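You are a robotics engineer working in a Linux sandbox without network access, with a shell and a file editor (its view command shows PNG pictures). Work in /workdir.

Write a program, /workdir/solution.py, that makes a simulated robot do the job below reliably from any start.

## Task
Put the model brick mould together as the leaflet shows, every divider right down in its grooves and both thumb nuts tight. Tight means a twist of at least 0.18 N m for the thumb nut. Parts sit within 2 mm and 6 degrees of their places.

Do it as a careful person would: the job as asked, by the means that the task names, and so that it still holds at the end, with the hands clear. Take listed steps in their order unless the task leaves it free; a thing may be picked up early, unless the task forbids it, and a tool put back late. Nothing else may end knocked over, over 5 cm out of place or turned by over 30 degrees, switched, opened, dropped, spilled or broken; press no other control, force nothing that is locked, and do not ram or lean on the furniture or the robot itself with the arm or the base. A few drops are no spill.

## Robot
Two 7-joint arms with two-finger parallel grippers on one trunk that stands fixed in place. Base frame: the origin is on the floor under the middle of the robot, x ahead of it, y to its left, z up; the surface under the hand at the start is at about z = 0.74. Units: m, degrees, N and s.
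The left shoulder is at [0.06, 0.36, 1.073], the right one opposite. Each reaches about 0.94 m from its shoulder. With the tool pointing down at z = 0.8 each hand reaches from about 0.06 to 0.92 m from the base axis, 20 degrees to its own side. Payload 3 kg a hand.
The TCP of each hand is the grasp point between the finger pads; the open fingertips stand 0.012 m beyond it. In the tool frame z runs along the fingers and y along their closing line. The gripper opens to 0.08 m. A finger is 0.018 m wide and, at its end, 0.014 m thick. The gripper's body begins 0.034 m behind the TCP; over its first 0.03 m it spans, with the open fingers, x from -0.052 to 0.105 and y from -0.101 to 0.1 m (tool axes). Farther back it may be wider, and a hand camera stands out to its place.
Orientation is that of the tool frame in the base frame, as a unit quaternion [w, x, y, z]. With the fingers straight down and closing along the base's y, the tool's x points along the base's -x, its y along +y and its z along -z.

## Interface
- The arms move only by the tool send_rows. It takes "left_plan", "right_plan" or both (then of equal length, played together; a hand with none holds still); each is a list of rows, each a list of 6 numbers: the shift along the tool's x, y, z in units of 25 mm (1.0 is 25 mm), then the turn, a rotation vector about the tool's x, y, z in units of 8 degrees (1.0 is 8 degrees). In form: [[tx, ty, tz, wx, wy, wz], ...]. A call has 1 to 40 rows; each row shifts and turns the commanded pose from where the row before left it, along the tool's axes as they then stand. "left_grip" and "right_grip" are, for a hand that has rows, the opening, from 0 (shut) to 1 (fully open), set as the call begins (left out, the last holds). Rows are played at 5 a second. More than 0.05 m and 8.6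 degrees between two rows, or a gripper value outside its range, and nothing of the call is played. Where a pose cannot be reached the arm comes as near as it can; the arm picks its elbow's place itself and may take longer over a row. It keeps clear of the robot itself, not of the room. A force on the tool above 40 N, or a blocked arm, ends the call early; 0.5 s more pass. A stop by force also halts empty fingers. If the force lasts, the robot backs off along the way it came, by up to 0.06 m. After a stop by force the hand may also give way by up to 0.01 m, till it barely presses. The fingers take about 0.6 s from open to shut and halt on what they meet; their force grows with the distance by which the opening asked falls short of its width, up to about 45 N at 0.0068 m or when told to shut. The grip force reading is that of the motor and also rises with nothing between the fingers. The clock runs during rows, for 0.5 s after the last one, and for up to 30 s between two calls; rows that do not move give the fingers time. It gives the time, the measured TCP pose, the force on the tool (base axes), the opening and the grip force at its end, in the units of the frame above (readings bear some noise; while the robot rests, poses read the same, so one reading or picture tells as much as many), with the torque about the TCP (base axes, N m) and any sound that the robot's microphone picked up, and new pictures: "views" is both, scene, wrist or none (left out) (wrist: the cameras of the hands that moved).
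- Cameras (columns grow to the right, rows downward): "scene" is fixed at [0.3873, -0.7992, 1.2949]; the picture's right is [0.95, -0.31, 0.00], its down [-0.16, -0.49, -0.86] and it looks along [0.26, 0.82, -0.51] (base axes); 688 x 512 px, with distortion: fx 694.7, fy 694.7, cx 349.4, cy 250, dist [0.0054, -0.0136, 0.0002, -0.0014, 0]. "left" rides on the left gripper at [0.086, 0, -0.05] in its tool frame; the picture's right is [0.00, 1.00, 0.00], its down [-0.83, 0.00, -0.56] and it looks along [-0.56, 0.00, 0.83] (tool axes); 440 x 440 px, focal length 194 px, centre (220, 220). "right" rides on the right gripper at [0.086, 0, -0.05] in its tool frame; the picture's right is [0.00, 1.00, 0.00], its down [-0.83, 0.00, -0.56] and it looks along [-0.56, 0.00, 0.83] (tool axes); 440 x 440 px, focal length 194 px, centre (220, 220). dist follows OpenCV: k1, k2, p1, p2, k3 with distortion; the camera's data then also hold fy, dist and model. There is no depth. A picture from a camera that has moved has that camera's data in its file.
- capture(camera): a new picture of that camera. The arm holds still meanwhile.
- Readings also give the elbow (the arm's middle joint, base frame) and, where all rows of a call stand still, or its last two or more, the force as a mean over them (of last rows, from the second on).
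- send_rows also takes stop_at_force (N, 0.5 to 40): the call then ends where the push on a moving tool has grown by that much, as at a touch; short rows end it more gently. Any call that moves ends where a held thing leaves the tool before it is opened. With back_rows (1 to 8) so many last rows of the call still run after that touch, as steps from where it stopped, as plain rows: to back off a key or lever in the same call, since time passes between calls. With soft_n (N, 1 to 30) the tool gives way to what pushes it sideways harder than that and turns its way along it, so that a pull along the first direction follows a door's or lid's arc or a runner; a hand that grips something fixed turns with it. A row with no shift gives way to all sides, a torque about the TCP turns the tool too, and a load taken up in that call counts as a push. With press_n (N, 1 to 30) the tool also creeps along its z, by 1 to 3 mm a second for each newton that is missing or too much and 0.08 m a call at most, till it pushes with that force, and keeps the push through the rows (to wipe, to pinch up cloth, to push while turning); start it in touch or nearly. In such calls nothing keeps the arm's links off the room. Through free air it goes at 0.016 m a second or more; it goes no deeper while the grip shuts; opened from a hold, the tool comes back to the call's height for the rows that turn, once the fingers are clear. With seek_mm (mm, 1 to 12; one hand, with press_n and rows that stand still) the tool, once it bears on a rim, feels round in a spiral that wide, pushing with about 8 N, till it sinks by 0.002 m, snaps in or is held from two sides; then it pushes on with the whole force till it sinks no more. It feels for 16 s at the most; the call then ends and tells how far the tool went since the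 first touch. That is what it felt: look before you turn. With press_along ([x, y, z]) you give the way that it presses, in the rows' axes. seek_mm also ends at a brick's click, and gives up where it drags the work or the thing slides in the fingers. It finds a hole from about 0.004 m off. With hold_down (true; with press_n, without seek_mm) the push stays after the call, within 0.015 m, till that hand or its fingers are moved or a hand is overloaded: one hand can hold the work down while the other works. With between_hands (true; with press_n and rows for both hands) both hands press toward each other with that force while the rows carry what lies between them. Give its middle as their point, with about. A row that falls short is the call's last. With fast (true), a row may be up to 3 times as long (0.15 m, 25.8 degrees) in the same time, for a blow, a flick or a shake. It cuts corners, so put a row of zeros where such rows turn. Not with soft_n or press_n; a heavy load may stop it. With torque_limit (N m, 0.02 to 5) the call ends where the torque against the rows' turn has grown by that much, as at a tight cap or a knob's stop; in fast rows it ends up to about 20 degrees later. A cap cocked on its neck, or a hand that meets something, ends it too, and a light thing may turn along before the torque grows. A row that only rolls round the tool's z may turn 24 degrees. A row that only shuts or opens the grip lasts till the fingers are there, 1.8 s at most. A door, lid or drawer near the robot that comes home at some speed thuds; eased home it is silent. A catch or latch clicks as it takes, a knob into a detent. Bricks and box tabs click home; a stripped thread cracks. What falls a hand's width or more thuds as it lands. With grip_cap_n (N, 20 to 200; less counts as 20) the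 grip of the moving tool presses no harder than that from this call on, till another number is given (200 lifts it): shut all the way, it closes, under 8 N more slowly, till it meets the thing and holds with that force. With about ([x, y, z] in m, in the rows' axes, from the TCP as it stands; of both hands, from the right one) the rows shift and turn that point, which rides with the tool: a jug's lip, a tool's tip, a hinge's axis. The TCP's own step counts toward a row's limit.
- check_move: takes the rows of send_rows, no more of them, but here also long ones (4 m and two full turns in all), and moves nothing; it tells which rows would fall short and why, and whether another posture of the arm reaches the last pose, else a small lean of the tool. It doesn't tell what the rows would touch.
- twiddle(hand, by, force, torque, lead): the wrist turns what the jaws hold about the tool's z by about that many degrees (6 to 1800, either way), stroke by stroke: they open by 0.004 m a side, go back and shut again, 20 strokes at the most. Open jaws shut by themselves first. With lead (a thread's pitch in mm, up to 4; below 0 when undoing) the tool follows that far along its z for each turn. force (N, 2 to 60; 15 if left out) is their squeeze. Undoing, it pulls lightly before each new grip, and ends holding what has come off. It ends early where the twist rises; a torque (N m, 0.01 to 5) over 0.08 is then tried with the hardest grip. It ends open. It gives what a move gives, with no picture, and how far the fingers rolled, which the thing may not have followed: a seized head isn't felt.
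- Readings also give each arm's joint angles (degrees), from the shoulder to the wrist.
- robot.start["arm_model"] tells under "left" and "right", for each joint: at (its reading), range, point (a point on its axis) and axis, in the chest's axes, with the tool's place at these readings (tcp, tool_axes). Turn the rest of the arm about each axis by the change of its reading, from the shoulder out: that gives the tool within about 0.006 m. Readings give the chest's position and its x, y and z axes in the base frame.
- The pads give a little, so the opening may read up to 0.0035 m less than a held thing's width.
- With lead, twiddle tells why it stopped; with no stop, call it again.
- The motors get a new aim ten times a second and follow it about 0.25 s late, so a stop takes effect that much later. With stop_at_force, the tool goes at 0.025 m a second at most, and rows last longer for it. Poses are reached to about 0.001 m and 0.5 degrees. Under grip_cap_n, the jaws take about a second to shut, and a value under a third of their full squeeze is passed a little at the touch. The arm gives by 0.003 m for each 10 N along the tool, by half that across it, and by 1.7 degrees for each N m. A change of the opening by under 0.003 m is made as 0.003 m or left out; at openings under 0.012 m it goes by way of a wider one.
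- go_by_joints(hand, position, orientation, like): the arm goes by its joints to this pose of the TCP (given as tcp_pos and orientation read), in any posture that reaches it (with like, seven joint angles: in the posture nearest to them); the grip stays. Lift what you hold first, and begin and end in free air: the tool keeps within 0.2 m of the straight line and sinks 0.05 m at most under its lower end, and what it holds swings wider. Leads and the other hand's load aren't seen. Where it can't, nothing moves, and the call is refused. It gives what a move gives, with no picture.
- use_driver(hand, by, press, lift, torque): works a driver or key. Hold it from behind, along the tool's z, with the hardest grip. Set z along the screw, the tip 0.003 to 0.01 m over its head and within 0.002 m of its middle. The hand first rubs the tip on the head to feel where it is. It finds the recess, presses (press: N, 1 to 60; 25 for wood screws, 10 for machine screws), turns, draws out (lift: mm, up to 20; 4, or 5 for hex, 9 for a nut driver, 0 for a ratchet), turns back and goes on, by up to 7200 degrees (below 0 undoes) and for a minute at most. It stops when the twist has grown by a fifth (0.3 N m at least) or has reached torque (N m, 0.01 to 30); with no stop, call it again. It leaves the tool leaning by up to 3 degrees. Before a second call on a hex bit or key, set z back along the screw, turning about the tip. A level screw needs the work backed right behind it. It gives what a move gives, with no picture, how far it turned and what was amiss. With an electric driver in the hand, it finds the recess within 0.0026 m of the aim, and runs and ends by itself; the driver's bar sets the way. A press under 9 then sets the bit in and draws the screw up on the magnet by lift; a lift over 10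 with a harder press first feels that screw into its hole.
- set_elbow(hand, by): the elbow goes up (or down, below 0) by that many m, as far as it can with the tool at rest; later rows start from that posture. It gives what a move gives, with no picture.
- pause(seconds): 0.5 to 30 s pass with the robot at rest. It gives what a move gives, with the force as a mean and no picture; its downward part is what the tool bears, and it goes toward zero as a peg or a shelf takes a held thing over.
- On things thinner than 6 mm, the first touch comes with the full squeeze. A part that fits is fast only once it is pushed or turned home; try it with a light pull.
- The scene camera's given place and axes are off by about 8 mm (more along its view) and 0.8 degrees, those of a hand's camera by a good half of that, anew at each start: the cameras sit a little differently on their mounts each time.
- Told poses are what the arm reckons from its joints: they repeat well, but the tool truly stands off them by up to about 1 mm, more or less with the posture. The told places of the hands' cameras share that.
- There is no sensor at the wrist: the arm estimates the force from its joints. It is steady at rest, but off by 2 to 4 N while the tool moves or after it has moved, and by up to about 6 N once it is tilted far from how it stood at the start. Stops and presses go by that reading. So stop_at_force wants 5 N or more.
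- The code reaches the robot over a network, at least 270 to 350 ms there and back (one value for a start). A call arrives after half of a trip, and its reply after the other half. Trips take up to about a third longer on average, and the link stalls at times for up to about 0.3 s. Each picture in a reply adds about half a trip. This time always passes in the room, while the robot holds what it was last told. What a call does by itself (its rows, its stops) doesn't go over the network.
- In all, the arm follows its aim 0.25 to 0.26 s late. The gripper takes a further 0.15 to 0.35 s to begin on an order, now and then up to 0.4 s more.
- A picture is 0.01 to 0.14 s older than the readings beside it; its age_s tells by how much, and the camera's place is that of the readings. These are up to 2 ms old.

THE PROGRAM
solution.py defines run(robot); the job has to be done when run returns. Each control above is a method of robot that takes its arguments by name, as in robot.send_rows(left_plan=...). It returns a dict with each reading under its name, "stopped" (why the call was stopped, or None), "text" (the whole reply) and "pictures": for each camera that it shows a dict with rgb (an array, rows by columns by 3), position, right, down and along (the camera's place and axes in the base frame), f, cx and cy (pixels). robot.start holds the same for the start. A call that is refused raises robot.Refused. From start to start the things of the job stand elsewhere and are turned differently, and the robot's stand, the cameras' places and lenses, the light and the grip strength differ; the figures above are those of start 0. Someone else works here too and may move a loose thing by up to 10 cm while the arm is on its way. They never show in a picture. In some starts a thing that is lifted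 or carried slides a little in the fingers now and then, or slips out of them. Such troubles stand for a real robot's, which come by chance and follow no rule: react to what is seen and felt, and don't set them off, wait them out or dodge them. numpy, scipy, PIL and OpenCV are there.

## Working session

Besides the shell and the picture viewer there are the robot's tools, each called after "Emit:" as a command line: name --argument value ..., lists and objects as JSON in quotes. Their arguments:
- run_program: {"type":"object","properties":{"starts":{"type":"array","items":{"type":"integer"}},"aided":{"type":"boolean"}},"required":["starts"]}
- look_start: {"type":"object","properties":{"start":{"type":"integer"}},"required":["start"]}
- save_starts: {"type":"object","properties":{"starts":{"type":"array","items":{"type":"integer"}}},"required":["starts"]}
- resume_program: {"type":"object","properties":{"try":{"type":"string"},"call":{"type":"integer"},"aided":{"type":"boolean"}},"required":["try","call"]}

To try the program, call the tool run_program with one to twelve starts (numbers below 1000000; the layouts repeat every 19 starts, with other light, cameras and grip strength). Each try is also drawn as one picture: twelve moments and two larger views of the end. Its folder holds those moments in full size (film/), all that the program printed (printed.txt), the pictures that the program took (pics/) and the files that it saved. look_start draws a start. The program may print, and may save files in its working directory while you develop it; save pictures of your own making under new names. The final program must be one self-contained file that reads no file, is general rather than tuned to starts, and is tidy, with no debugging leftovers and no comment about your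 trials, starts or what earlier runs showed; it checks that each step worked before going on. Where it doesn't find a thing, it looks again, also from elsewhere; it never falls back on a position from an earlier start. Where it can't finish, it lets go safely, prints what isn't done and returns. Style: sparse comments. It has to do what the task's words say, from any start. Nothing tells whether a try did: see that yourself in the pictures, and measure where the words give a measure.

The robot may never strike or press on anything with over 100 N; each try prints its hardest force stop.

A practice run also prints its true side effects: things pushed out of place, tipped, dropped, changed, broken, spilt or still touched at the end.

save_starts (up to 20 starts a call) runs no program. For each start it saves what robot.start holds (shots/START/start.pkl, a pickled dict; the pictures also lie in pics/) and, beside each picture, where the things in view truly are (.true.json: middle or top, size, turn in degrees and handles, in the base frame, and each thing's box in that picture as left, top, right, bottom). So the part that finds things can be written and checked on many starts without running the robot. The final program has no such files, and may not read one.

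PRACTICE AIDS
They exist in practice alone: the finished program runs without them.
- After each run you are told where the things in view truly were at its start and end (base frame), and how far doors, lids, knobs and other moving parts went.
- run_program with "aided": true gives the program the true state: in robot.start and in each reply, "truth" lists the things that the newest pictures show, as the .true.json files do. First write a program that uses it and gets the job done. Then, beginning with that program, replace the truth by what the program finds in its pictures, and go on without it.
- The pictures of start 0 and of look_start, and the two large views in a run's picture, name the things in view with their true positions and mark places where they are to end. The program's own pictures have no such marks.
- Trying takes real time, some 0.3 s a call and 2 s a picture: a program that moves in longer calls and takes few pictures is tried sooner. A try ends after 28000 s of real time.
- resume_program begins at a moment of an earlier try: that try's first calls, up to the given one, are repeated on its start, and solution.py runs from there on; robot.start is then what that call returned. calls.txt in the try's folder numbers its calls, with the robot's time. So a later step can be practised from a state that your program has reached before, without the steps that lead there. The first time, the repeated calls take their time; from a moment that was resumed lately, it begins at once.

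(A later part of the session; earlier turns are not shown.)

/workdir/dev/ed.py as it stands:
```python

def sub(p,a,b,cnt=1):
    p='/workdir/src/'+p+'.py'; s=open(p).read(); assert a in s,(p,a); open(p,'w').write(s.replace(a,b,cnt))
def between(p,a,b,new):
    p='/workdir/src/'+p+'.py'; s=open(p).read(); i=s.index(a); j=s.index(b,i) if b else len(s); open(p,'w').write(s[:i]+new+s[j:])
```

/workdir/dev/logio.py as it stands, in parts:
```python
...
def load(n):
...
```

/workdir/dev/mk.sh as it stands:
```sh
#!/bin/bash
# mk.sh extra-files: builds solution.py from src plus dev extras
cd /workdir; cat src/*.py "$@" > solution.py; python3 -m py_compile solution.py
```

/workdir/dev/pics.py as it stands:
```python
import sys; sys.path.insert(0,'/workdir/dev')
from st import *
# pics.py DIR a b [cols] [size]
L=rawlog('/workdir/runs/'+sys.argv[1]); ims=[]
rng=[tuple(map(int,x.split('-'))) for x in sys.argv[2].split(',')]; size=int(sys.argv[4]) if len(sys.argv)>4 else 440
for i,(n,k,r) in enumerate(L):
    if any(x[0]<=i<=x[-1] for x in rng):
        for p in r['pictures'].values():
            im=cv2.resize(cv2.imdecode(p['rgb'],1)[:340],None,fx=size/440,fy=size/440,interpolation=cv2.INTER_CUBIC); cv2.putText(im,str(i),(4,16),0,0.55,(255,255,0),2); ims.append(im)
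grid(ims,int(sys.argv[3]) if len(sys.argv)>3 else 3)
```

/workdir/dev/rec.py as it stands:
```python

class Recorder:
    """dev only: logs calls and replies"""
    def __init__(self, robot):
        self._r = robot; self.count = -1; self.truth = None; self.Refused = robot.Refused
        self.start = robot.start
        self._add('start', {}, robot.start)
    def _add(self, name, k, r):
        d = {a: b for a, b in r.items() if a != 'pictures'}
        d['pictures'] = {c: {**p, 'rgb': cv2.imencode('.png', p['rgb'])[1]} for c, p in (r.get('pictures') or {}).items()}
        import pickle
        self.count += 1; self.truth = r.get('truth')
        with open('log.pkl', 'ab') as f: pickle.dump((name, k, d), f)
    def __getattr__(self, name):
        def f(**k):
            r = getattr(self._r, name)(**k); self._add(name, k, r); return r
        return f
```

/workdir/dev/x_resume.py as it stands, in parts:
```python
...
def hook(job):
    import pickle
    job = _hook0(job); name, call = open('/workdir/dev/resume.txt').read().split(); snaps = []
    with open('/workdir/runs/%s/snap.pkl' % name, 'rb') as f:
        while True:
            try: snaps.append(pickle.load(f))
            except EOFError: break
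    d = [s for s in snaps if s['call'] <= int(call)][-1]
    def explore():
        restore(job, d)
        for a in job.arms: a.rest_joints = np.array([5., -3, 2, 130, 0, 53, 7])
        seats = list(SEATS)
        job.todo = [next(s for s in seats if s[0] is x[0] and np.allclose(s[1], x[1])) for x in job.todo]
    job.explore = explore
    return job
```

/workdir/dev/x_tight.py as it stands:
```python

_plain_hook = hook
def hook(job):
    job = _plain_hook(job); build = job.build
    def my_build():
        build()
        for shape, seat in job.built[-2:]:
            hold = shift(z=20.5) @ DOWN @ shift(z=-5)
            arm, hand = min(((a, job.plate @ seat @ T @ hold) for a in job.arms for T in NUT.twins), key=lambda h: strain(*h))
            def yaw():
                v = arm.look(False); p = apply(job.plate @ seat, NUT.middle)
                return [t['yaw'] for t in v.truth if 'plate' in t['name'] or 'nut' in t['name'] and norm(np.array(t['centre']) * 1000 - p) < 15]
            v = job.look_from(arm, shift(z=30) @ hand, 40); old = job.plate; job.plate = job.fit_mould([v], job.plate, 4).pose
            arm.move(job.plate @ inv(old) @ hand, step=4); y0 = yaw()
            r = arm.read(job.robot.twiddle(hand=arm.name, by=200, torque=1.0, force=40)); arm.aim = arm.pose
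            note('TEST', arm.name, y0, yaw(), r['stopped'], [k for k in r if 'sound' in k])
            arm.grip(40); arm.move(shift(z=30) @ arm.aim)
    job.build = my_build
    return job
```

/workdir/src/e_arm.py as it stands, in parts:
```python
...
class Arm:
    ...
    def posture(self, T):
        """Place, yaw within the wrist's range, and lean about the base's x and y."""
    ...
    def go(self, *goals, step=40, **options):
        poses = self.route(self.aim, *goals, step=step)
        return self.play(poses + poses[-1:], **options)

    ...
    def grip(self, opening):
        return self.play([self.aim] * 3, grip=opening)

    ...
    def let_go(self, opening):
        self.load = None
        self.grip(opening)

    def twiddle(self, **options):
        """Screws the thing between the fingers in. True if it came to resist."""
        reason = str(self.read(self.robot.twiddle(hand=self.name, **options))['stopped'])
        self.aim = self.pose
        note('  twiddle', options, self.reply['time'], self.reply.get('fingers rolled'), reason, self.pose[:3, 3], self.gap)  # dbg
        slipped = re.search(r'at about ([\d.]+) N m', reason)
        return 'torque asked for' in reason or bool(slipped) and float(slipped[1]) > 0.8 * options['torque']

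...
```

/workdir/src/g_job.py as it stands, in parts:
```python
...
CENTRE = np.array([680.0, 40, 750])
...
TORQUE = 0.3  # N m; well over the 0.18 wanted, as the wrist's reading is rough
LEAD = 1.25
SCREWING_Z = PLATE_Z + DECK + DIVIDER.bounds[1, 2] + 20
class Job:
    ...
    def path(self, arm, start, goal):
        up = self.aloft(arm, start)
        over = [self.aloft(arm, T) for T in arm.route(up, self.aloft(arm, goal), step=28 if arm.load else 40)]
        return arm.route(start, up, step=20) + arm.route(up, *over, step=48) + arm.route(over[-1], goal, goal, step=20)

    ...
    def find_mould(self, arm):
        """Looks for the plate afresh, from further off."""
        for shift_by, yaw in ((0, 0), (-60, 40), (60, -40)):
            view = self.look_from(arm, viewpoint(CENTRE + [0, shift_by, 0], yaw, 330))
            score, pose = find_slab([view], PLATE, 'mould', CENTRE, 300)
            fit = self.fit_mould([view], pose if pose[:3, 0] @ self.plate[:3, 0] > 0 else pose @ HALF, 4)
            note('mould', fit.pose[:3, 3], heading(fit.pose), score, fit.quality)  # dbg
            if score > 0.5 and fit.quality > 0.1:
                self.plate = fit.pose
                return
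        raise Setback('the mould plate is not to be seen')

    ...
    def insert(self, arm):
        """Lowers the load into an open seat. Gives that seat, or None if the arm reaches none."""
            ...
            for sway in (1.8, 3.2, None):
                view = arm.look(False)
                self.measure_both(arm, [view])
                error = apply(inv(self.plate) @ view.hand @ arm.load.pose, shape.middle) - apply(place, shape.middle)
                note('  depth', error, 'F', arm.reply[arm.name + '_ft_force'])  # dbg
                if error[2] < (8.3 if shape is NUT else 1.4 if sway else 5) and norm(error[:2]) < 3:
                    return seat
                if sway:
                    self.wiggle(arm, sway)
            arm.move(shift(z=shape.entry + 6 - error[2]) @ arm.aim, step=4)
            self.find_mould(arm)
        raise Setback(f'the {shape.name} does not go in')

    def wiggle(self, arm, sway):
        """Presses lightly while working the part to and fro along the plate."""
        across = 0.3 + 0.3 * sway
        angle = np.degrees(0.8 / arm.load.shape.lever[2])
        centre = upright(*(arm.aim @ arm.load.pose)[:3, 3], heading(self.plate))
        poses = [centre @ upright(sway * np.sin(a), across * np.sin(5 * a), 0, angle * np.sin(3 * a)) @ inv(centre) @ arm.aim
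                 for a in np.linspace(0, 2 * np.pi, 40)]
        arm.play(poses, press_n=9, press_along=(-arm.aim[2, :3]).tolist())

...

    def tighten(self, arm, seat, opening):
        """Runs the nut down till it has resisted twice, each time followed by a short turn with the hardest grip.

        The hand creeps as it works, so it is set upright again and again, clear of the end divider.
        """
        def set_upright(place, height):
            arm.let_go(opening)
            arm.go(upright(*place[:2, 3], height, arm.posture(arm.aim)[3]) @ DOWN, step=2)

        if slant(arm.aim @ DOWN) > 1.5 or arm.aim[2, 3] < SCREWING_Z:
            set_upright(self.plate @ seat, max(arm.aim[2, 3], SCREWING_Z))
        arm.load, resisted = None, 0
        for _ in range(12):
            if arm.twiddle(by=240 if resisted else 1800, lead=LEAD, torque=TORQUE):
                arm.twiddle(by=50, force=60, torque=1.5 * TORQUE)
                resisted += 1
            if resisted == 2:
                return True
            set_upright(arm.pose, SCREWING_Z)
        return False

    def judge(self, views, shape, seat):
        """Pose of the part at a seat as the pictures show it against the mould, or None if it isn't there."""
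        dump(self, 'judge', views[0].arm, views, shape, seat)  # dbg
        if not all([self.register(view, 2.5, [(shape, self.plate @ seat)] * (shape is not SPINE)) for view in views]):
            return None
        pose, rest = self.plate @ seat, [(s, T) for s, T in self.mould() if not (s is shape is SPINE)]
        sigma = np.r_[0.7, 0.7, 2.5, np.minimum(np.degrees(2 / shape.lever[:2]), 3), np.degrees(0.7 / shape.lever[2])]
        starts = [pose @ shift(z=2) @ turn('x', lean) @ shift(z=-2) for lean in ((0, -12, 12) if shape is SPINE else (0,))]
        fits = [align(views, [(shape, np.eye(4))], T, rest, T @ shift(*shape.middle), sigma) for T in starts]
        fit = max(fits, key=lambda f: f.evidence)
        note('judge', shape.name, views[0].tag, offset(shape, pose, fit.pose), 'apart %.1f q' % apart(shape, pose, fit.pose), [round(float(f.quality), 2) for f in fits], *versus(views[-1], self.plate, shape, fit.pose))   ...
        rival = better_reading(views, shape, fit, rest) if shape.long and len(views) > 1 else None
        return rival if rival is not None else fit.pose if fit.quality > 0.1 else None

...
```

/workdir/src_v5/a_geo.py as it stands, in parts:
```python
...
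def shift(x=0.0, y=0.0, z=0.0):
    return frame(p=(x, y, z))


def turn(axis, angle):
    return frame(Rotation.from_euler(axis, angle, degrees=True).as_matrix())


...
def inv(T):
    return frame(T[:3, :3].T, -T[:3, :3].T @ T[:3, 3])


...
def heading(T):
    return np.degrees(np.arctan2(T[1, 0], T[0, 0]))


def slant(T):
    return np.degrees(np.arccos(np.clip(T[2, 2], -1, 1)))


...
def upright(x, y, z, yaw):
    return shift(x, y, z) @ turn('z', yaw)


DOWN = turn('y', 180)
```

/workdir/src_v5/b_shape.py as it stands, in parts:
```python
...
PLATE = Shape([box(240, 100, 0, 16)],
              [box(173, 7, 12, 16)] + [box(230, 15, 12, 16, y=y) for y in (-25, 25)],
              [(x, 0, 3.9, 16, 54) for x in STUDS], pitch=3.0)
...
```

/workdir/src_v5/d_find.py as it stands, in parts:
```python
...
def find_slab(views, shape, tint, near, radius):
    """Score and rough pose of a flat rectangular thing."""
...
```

```bash
cd /workdir; grep -n -B14 -A12 "^!! the mould plate" runs/027_start72/dbg.txt | cut -c1-200
```

```text
67-  load 113 [-0.4 -0.1 -1.9 -0.  -0.3  0.3] q 0.49
68-  plate [ 0.2 -0.2  0.  -0.   0.  -0.1] q 0.17 | plate err [ 1.9  0.2 -0.8] rel err [-0.1 -1.1  2.4] true [-0.4 27.6 30. ]
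69-  depth [-0.5  1.5  6.7] F [-1.2, 0.1, -2.5]
70-  stop right 282.80 [0.3 0.6 0. ] [-2.3, -2.0, 6.9] 11.80 None press
71-  load 115 [-0.4 -0.1 -1.8 -0.  -0.1  0.5] q 0.47
72-  plate [-0.1  0.   0.1  0.   0.   0. ] q 0.16 | plate err [ 1.7  0.3 -0.7] rel err [ 0.3 -0.7  2.3] true [-1.4 27.8 30. ]
73-  depth [-1.1  2.1  6.6] F [-2.3, -2.0, 6.9]
74-  stop right 292.50 [0.9 0.5 0.5] [-2.4, -0.7, 7.5] 11.80 None press
75-  load 117 [-0.4 -0.  -1.8  0.  -0.1  0.3] q 0.51
76-  plate [ 0.2  0.  -0.1  0.   0.   0. ] q 0.19 | plate err [ 1.9  0.3 -0.8] rel err [ 0.  -0.9  2.4] true [-1.2 28.8 30. ]
77-  depth [-1.1  2.9  6.7] F [-2.4, -0.7, 7.5]
78-mould [662.8  52.2 742. ] -78.03 0.6752618 0.10
79-mould [663.4  52.3 741.8] -77.91 0.6163348 0.10
80-mould [664.3  43.3 742. ] -77.81 0.5749296 0.08
81:!! the mould plate is not to be seen
82-  load 126 [-0.2 -0.   0.5  0.1  0.2  0.4] q 0.82
83-  stop right 321.10 [-0.7  1.   4.9] [-2.3, 0.0, -1.3] 11.80 stopped in row 15 (right hand): the force on the tool changed by as much as was asked; the 
84-down rail [470.  30. 740.] 0.00 [470.   29.7 769.   90.4   0.2   0.1] left 5.1
85-judge spine 132 [ 0.8 -0.4  0.  -0.3  0.6 -0.1] apart 1.4 q [0.33, 0.03, 0.11] | plate err [ 1.9  0.3 -0.8] rel err [-0.1 -0.1  0.7] true [ 1.  -0.2 25. ]
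86-== rail right direct 327.20
87-pick rail right 134 True q 0.70 [0.3 0.4 0.7 0.  0.  0. ] hand [470.   30.  768.5  90.    0.   -0. ] open 28 [ 0.   0.  28.5]
88-  near q 0.73 0.70 [ 1.   0.3 -0.2  0.   0.  -0.1] [ 1.   0.2 -0.4  0.   0.  -0.1]
89-  ways 69 0 [13, 32, 51]
90-  shut -0.36 11.80
91-  load 142 [-0.2  0.2  0.5  0.2  0.2 -0.1] q 0.87
92-  plate [-0.   0.2 -0.6  0.   0.   0.1] q 0.58 | plate err [ 1.9  0.6 -1.4] rel err [ 0.1 -1.   1.2] true [24.6 25.4 84. ]
93-  load 145 [ 0.  -0.1 -1.1  0.1 -0.1  0. ] q 0.52
```

```bash
cd /workdir; sed -n 40,67p runs/027_start72/dbg.txt | cut -c1-180; export OMP_NUM_THREADS=1; python dev/pics.py 027_start72 105-124 4 440
```

```text
  shut -1.02 11.80
  load 68 [-0.3  0.   0.5 -0.1  0.   0.1] q 0.83
  plate [ 1.6  0.  -0.4  0.1  0.  -0. ] q 0.49 | plate err [ 2.   0.2 -0.5] rel err [ 0.4 -0.3 -0.8] true [ 22.2 -25.1  84. ]
  load 71 [-0.3  0.   0.3 -0.   0.6  0.1] q 0.63
  plate [ 0.5 -0.1 -0.1  0.   0.  -0.1] q 0.40 | plate err [ 2.5  0.1 -0.6] rel err [ 0.2 -0.6 -0.3] true [ -0.  -24.5  35. ]
  load 74 [-0.1 -0.1 -1.1  0.1  1.2 -0.1] q 0.56
  plate [ 0.2  0.1 -0.1 -0.  -0.1  0.1] q 0.33 | plate err [ 2.7  0.2 -0.7] rel err [ 0.  -0.1  1. ] true [ -0.  -24.5  28. ]
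  depth [-0.   0.4  3.3] F [-3.5, -0.8, 3.7]
  stop right 194.40 [0.2 0.6 1.6] [-3.4, -4.5, 6.6] 11.80 None press
  load 76 [-0.2 -0.1 -1.3  0.   1.9 -0.1] q 0.46
  plate [-0.3 -0.2  0.1  0.  -0.  -0. ] q 0.32 | plate err [ 2.4  0.  -0.6] rel err [ 0.  -0.1  2. ] true [ -0.  -24.5  25. ]
  depth [-0.   0.4  1.3] F [-3.4, -4.5, 6.6]
judge rail 79 [-0.6  0.6  0.3  0.9 -0.  -0.2] apart 1.4 q [0.52] | plate err [ 2.5  0.3 -0.7] rel err [-0.5  0.1  1. ] true [ -0.1 -24.5  25. ]
  ways 114 0 [-73, 70, -29]
judge spine 83 [  0.5   2.6  -0.4 -13.    0.7   0.1] apart 6.3 q [0.06, 0.19, -0.11] | plate err [ 2.5  0.3 -0.7] rel err [-0.1 -0.3 -0.7] true [ 0.6  2.9 26. ]
nudge left [ 0.7  5.9 39.4] [714.6  43.8 818.5 -78.2   7.2 -34.3]
judge spine 96 [-0.6 -0.  -0.2  1.4  0.2  0. ] apart 0.9 q [0.35, -0.05, 0.01] | plate err [ 2.5  0.3 -0.7] rel err [-1.6  0.2  0.5] true [ 1.  -0.2 25. ]
== rail right direct 215.40
pick rail right 99 True q 0.69 [-2.9  0.5  1.4 -0.  -0.  -0.6] hand [ 816.4 -226.8  775.7  -91.    -0.    -0. ] open 28 [ 0.   0.  28.5]
  near q 0.75 0.73 [ 0.6  0.  -0.2  0.   0.   0.1] [ 0.5 -0.   0.1 -0.   0.   0.1]
  ways 60 0 [7, 19, 48]
  shut -1.31 11.80
  load 107 [-0.3 -0.  -1.2 -0.   0.7  0.1] q 0.76
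  plate [-0.6  0.2 -0.5 -0.1  0.  -0. ] q 0.55 | plate err [ 1.9  0.5 -1.3] rel err [-0.4 -1.2  1.8] true [25.6 25.2 84.1]
  load 110 [-0.4 -0.1 -1.8 -0.  -0.1  0.3] q 0.52
  plate [-0.2 -0.1  0.5  0.  -0.  -0.1] q 0.29 | plate err [ 1.7  0.4 -0.8] rel err [ 0.  -1.   1.9] true [ 0.2 25.5 33. ]
  stop right 273.10 [1.4 0.8 8.1] [-1.2, 0.1, -2.5] 11.80 stopped in row 7 (right hand): the force on the tool changed by as much as was asked; the  
  load 113 [-0.4 -0.1 -1.9 -0.  -0.3  0.3] q 0.49
```

View /workdir/m1.png

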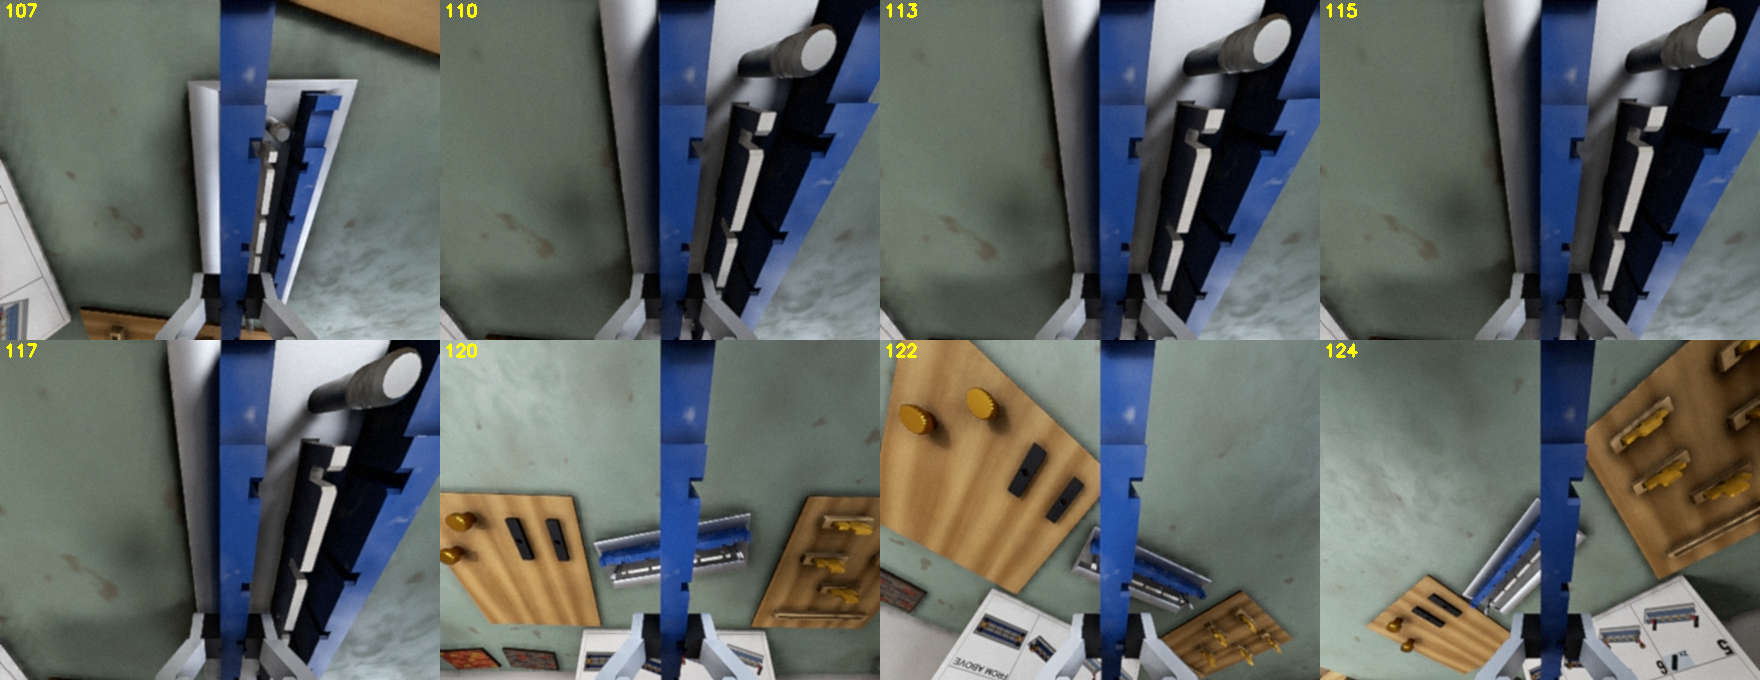

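```bash
cd /workdir; cat > /tmp/e4.py <<'E'
import sys; sys.path.insert(0,'/workdir/dev')
from ed import *
between('g_job','    def tighten(','    def judge(','''    def tighten(self, arm, seat, opening):
        """Runs the nut down till it has resisted twice, each time followed by a short harder turn.

        The hand creeps as it works, so it is set back over the stud again and again, clear of the end divider.
        """
        def centre():
            arm.let_go(opening)
            height = np.clip(arm.aim[2, 3], SCREWING_Z, SCREWING_Z + 8 * (not resisted))
            arm.go(upright(*(self.plate @ seat)[:2, 3], height, arm.posture(arm.aim)[3]) @ DOWN, step=2)

        arm.load, resisted = None, 0
        for call in range(16):
            if call or slant(arm.aim @ DOWN) > 1.5 or arm.aim[2, 3] < SCREWING_Z:
                centre()
            if arm.twiddle(by=300, lead=LEAD, force=15 if call < 2 else 60, torque=TORQUE):
                arm.twiddle(by=50, force=60, torque=1.5 * TORQUE)
                resisted += 1
            if resisted == 2:
                return True
        return False

''')
sub('g_job','''        def centre():
            arm.let_go(opening)
            height = np.clip(arm.aim[2, 3], SCREWING_Z, SCREWING_Z + 8 * (not resisted))
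            arm.go(upright(*(self.plate @ seat)[:2, 3], height, arm.posture(arm.aim)[3]) @ DOWN, step=2)

        arm.load, resisted = None, 0
        for call in range(16):
            if call or slant(arm.aim @ DOWN) > 1.5 or arm.aim[2, 3] < SCREWING_Z:
                centre()
''','''        arm.load, resisted = None, 0
        for call in range(16):
            if call or slant(arm.aim @ DOWN) > 1.5 or arm.aim[2, 3] < SCREWING_Z:
                arm.grip(opening)
                arm.go(upright(*(self.plate @ seat)[:2, 3], SCREWING_Z, arm.posture(arm.aim)[3]) @ DOWN, step=2)
''')
sub('g_job','+ 20\n','+ 19\n')
sub('g_job',"self.wiggle(arm, sway)","self.wiggle(arm, shift(*-np.clip(self.plate[:2, :2] @ error[:2], -3, 3)) @ arm.aim, sway)")
sub('g_job',"def wiggle(self, arm, sway):","def wiggle(self, arm, hand, sway):")
sub('g_job',"centre = upright(*(arm.aim @ arm.load.pose)[:3, 3], heading(self.plate))","centre = upright(*(hand @ arm.load.pose)[:3, 3], heading(self.plate))")
sub('g_job',"@ inv(centre) @ arm.aim\n","@ inv(centre) @ hand\n")
sub('g_job',"            score, pose = find_slab([view], PLATE, 'mould', CENTRE, 300)","            view.load = [tuple(arm.load)] if arm.load else []\n            score, pose = find_slab([view], PLATE, 'mould', CENTRE, 300)")
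E
python /tmp/e4.py; cat src/d_find.py
```

```text
# ---------------------------------------------------------------- finding things

def plan_view(views, tint, z):
    """The tint laid flat on the height z in cells of 4 mm, from -1 to 1, and 0 where it wasn't seen."""
    X = lattice((380, -720, z), (1100, 720, z), 4)[:, :, 0]
    total, count = np.zeros((2, *X.shape[:2]), np.float32)
    for view in views:
        uv = view.project(X)
        seen = lookup(view.blind.astype(np.float32), uv) == 0
        total, count = total + seen * (2 * lookup(view.tints[tint], uv) - 1), count + seen
    return X, total / np.maximum(count, 1)


def match_flat(X, picture, template, yaws, allowed):
    """The best place for a template, given as a function of its own x and y."""
    cells, best = lattice((-220, -220, 0), (220, 220, 0), 4)[:, :, 0], (-1, None)
    for yaw in yaws:
        kernel = template(*np.moveaxis(apply(turn('z', -yaw), cells), -1, 0)[:2]).astype(np.float32)
        kernel /= 2 * np.where(kernel > 0, (kernel > 0).sum(), (kernel < 0).sum())
        score = cv2.filter2D(picture, -1, kernel, borderType=cv2.BORDER_CONSTANT) * allowed
        k = np.unravel_index(score.argmax(), score.shape)
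        if score[k] > best[0]:
            best = score[k], upright(*X[k][:2], TABLE, yaw)
    return best


def find_slab(views, shape, tint, near, radius):
    """Score and rough pose of a flat rectangular thing."""
    X, picture = plan_view(views, tint, TABLE + shape.boxes[0, 1, 2] * 0.75)

    def template(x, y):
        out = np.maximum(abs(x) - shape.bounds[1, 0], abs(y) - shape.bounds[1, 1])
        return 1.0 * ((out < 0) & (out > -45)) - ((out > 0) & (out < 20))

    return match_flat(X, picture, template, range(-180, 0, 2), norm(X[..., :2] - near[:2], axis=2) < radius)


def find_leaflet(views, plate):
    """Pose of the leaflet's leaning face, from the line where it stands on the table."""
    X, picture = plan_view(views, 'grey', TABLE)

    def template(x, y):
        return ((abs(y) < 200) & (x > -22) & (x < 34)) * np.sign(x + 0.01) - ((abs(abs(y) - 225) < 15) & (abs(x - 10) < 10))

    score, foot = match_flat(X, picture, template, range(-20, 21, 2), X[..., 0] > plate[0, 3] + 90)
    return score, foot @ shift(-4) @ turn('y', 34)


def stain(view, tint, known):
    """For each pixel: 1 where the tint shows unexplained, -1 where it is absent, 0 where nothing can be told."""
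    t = 2 * view.tints[tint] - 1
    t = np.where(view.covered([(s.boxes, T) for s, T in known if isinstance(s, Part)]), np.maximum(t, -0.2), t)
    t = np.where(view.covered([(s.boxes, T) for s, T in known if s.tint == tint]), -0.2, t)
    return np.where(view.blind, 0, t).astype(np.float32)


def nearest_rest(shape, pose):
    """The same pose laid level on the nearest face, and the angle to it."""
    angle, k = min((slant(pose @ inv(T)), k) for k, T in enumerate(shape.rests))
    R = turn('z', heading(pose @ inv(shape.rests[k]))) @ shape.rests[k]
    return shift(*apply(pose, shape.middle)) @ R @ shift(*-shape.middle), angle


def apart(shape, A, B, foot=False):
    """The greatest way that a point of the part, or of its foot's middle line, goes between two poses."""
    X = [[0, 0, 0], [0, 0, 27]] if shape is NUT else shape.corners * [1, not foot, not foot]
    return norm(apply(A, X) - apply(B, X), axis=1).max()


def lowest(shape, pose):
    return apply(pose, shape.points)[:, 2].min()


def floor_under(shape, pose, others):
    """Height of the level surface that the part would come to rest on."""
    X, level = apply(pose, shape.points[::3]), TABLE
    for other, T in others:
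        if slant(T) < 3 and other is not DESK:
            P = apply(inv(T), X)[:, None, :2]
            under = ((P > other.boxes[:, 0, :2]) & (P < other.boxes[:, 1, :2])).all(2).sum(0) > 3
            tops = other.boxes[under, 1, 2] + T[2, 3]
            level = max([level, *tops[tops < max(X[:, 2].min() + 5, TABLE + 19 * (other in (BOARD, PLATE)))]])
    return level


def lies_level(shape, pose, others):
    """Whether the part rests squarely on the table or a board, or in its holder."""
    tilt, floor = nearest_rest(shape, pose)[1], floor_under(shape, pose, others)
    return (in_holder(shape, pose) or tilt < 1.5) and abs(lowest(shape, pose) - floor) < 3.5 and floor < TABLE + 12


def in_holder(shape, pose):
    return shape in HOLDERS and slant(pose) < 10 and abs(pose[2, 3] - TABLE - 10) < 5


def refine(views, shape, pose, others, doubt, level):
    """Fits a part at rest: level on a face, or leaning anyhow."""
    if level:
        pose = nearest_rest(shape, pose)[0]
        pose = shift(z=floor_under(shape, pose, others) - lowest(shape, pose)) @ pose
        pose = shift(z=2 * in_holder(shape, pose)) @ pose
        lean = 1.0 if in_holder(shape, pose) else 0.1
        pivot = shift(*apply(pose, shape.middle))
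        sigma = [doubt, doubt, 0.7, lean, lean / 4, np.degrees(doubt / max(shape.lever))]
        pivot = pivot @ turn('z', heading(pose))
    else:
        pivot, sigma = pose @ shift(*shape.middle), np.r_[[doubt] * 3, np.degrees(doubt / shape.lever)]
    if in_holder(shape, pose):
        others = [*others, (HOLDERS[shape], pose)]
    fit = align(views, [(shape, np.eye(4))], pose, others, pivot, sigma)
    if shape is NUT and 10 < slant(fit.pose) < 170:
        return fit._replace(pose=fit.pose @ turn('z', np.degrees(np.arctan2(fit.pose[2, 1], fit.pose[2, 0]))))
    return fit


def guesses(views, stains, shape, seeds, tidy):
    """Poses whose silhouettes best cover the stains: on each face, and turned anyhow. Upright alone if `tidy`."""
    rng, found = np.random.default_rng(2), []
    spread = np.r_[4, 4, 3, np.minimum(np.degrees(5 / shape.lever), 12)]
    spread[:2] += shape.lever.max() / 15
    shown = (shape.skin + shape.middle)[:, 2] > (10 if tidy and shape in HOLDERS else -1)
    skin, normals = shape.skin[shown].astype(np.float32), shape.normals[shown]
    blurred = [[cv2.GaussianBlur(s, (0, 0), width) for s in stains] for width in (3, 1.2)]
    faces = {tuple(max(tuple((T @ twin)[2, :3].round()) for twin in shape.twins)): T for T in shape.rests}
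    for rest in [np.eye(4)] if tidy else [*faces.values(), None, None, None]:
        base = np.eye(3) if rest is None else rest[:3, :3]

        def rotations(q):
            return Rotation.from_euler('z', q[:, 6:], degrees=True).as_matrix() @ base @ Rotation.from_rotvec(
                q[:, 3:6], degrees=True).as_matrix()

        def score(q, level):
            R = rotations(q)
            P = skin @ R.transpose(0, 2, 1) + q[:, None, :3]
            total = -100 * np.maximum(TABLE - 1 - P[..., 2].min(1), 0)
            for view, picture in zip(views, blurred[level > 2]):
                ray = view.camera[:3, 3] - q[:, :3]
                facing = np.einsum('nij,ni->nj', R, ray / norm(ray, axis=1, keepdims=True)) @ normals.T
                total += (np.maximum(facing, 0) * lookup(picture, view.project(P))).sum(1) / len(views)
            return total if rest is None else total - 6 * np.degrees(np.arccos(np.clip(R[:, 2] @ base[2], -1, 1)))

        first = np.c_[seeds[rng.integers(len(seeds), size=1200)], np.zeros((1200, 3)), rng.uniform(0, 360, 1200)]
        if rest is None:
            first[:, 3:6] = Rotation.random(1200, random_state=rng).as_rotvec(degrees=True)
        q, value = anneal(score, first, np.r_[spread, 0], rng, 7)
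        found.append((value, frame(rotations(q[None])[0], q[:3]) @ shift(*-shape.middle)))
    return sorted(found, key=lambda f: -f[0])


def best_reading(views, shape, poses, others, doubt, tidy):
    """The best supported of these poses; a part more likely stands upright or lies level than leans."""
    fits = []
    for pose in poses:
        tilt = nearest_rest(shape, pose)[1]
        if tilt < 25 or tidy:
            fit = refine(views, shape, pose, others, doubt, True)
            fits.append((fit.evidence * (1.1 if slant(fit.pose) < 10 else 1), fit))
        if not tidy and (tilt > 3 or fit.quality < 0.6):
            fit = refine(views, shape, pose, others, doubt, False)
            fits.append((fit.evidence * 0.85, fit))
    return max(fits, key=lambda f: f[0])[1]


def flips(shape, pose):
    """The poses that fill nearly the same box but are told apart by the part's details."""
    size, turns = shape.bounds[1] - shape.bounds[0], [np.eye(4)]
    for R in Rotation.create_group('O').as_matrix():
        T = shape.about_middle(frame(R))
        if abs(abs(R) @ size - size).max() < 7 and not any(
                np.allclose(T, S @ twin, atol=1e-6) for S in turns for twin in shape.twins):
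            turns.append(T)
    return [pose @ T for T in turns]


def ways_round(views, shape, poses, others, span=45):
    """How well a long part's ends, slots and notches show in each pose, slid along its length to suit them best."""
    slides, half, found = np.arange(-span, span + 0.1, 0.6), (shape.bounds[1] - shape.bounds[0]) / 2, []
    for pose in poses:
        total = np.zeros(len(slides))
        for view in views:
            X, _, n, rim, share = view.outline(shape, pose, others)
            rim &= ~view.shows(view.project(X) + 2 * n, [(s, T) for s, T in others if s.tint == shape.tint])
            detail = (abs(apply(inv(pose), X) - shape.middle) < half - 0.1)[:, 1:].any(1)
            if detail.any():
                uv = view.project(X[detail] + slides[:, None, None] * pose[:3, 0])
                merit = np.array([view.merits(at, n[detail], rim[detail], shape.tint, 1)[:, 2] for at in uv])
                total += (merit * (lookup(view.blind.astype(np.float32), uv) == 0)) @ share[detail]
        found.append((total.max(), pose @ shift(slides[total.argmax()])))
    return found


def better_reading(views, shape, fit, others, level=False):
    """Another pose, turned round or slid along, that the pictures bear out clearly better than this fit, or None."""
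    poses = flips(shape, fit.pose)
    if shape.long:
        (own, pose), *rivals = ways_round(views, shape, poses, others)
        note('  ways', round(own), round((inv(fit.pose) @ pose)[0, 3]), [round(v) for v, T in rivals])  # dbg
        pose = max((own + 20, pose), *rivals, key=lambda w: w[0])[1]
        return pose if apart(shape, fit.pose, pose) > 8 else None
    rival = max((refine(views, shape, T, others, 1.5, level) for T in poses[1:]), key=lambda f: f.evidence, default=fit)
    return rival.pose if rival.evidence > 1.12 * fit.evidence else None


def spine_on_plate(views, plate, known):
    """The spine shares the plate's colour, so there it is sought by its edges alone. Gives its pose, or None."""
    starts = [(upright(0, y, DECK + (2 if roll else 14.5), yaw), roll)
              for roll, y, yaw in itertools.product((0, 90), range(-48, 49, 16), range(-30, 31, 15))]
    starts += [(shift(0, y - roll / 4, DECK + 9), roll) for y in (-25, 0, 25) for roll in (-45, -20, 0, 20, 45)]
    fits = [align(views, [(SPINE, np.eye(4))], plate @ T @ turn('x', roll) @ shift(*-SPINE.middle), known, plate @ T,
                  [3, 8, 1.5, 3, 0.5, 7], (16, 6)) for T, roll in starts]
    poses = [T for fit in sorted(fits, key=lambda f: -f.quality)[:16] for T in flips(SPINE, fit.pose)]
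    score, pose = max(ways_round(views, SPINE, poses, known, 108), key=lambda w: w[0])
    note('on plate', score, apply(pose, SPINE.middle), slant(pose))  # dbg
    return refine(views, SPINE, pose, known, 2, False).pose if score > 30 else None


def credible(shape, fit, others):
    """Whether the part is where this fit has it. A fair fit must also rest neither in mid-air nor inside something."""
    X = apply(fit.pose, shape.skin + shape.middle)
    inside = max((depth(apply(inv(T), X), s.boxes) < -1.5).mean() for s, T in others if s not in HOLDERS.values())
    rests = inside < 0.2 and clearance([(shape, fit.pose)], others) < 4
    printed = shape.tint == 'grey' and clearance([(shape, fit.pose)], [(s, T) for s, T in others if s is LEAFLET]) < 10
    return fit.quality > (0.33 if rests else 0.6) and not printed


def read_part(views, shape, poses, others, tidy):
    """The fit that the edges bear out best, from these rough poses."""
    fit = best_reading(views, shape, poses, others, 3, tidy)
    poses = [T for T in flips(shape, fit.pose) if slant(T) < 20 or not tidy]
    if shape.long:
        ways = ways_round(views, shape, poses, others)
        note('  ways', [(round(v), round(slant(T)), round((inv(P) @ T)[0, 3])) for (v, T), P in zip(ways, poses)])  # dbg
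        poses = [max(ways, key=lambda w: w[0])[1]]
    return best_reading(views, shape, poses, others, 2, tidy)


def find_parts(views, shapes, centre, radius, known, count, tidy=False):
    """Up to so many parts of these shapes of one tint about the centre, apart from the known things.

    With `tidy` they are taken to stand upright.
    """
    X = lattice((*(centre[:2] - radius), TABLE + 1), (*(centre[:2] + radius), TABLE + 78), 2.5)
    pixels, found = [view.project(X).astype(np.float32) for view in views], []
    open_ = np.all([apply(inv(T), X)[..., 0] < -3 for s, T in known if s is LEAFLET] + [X[..., 2] > 0], 0)
    for _ in range(count + 2):
        stains = [stain(view, shapes[0].tint, known) for view in views]
        votes = np.array([lookup(s, uv) for s, uv in zip(stains, pixels)])
        filled = (votes.sum(0) > 1.4) & (votes.min(0) > -0.5) & open_
        seeds = X[filled]
        if len(found) == count or len(seeds) < 10:
            break
        top, spot = max(((value, apply(pose, shape.middle)) for shape in shapes for value, pose in guesses(
            views, stains, shape, seeds, tidy)[:1]), key=lambda g: g[0])
        readings = []
        for shape in shapes:
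            options = guesses(views, stains, shape, seeds[np.argsort(norm(seeds - spot, axis=1))[:200]], tidy)
            poses = [pose for value, pose in options[:5] if value > max(0.5 * top, 40)]
            if poses:
                readings.append((read_part(views, shape, poses, known, tidy), shape))
        open_[filled] &= norm(seeds - spot, axis=1) > 15
        if readings:
            fit, shape = max(readings, key=lambda r: r[0].evidence)
            note('found', shape.name, apply(fit.pose, shape.middle), '%.0f top %.0f q %.2f' % (slant(fit.pose), top, fit.quality))  # dbg
            open_[filled] &= depth(apply(inv(fit.pose), seeds), shape.bounds[None]) > 4
            if credible(shape, fit, known):
                found.append(Thing(shape, fit.pose))
                known = [*known, found[-1]]
    return found
```

```bash
cd /workdir; dev/mk.sh dev/rec.py dev/dbg.py dev/x_tight.py; cat > dev/sum.sh <<'E'
#!/bin/bash
for d in /workdir/runs/$1_start*; do echo "--- $(basename $d)"; grep -E "twiddle|TEST|^!!|^mould" $d/dbg.txt | sed -E "s/\{'by': ([0-9]+).*\} [0-9.]+//; s/the twist at the wrist rose to the torque asked for/T/; s/  twiddle //; s/\.00 None//; s/\.00 T/T/; s/\[ *[0-9.]+ +-?[0-9.]+ +(8[0-9.]+) *\] ([0-9]+)\.[0-9]+/\1 g\2/; s/ g(39|40|41)$//; s/ None \[\]//" | awk '{printf "%s;", $0} END {print ""}' | cut -c1-900; done
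E
chmod +x dev/sum.sh
```

```text
(no output)
```

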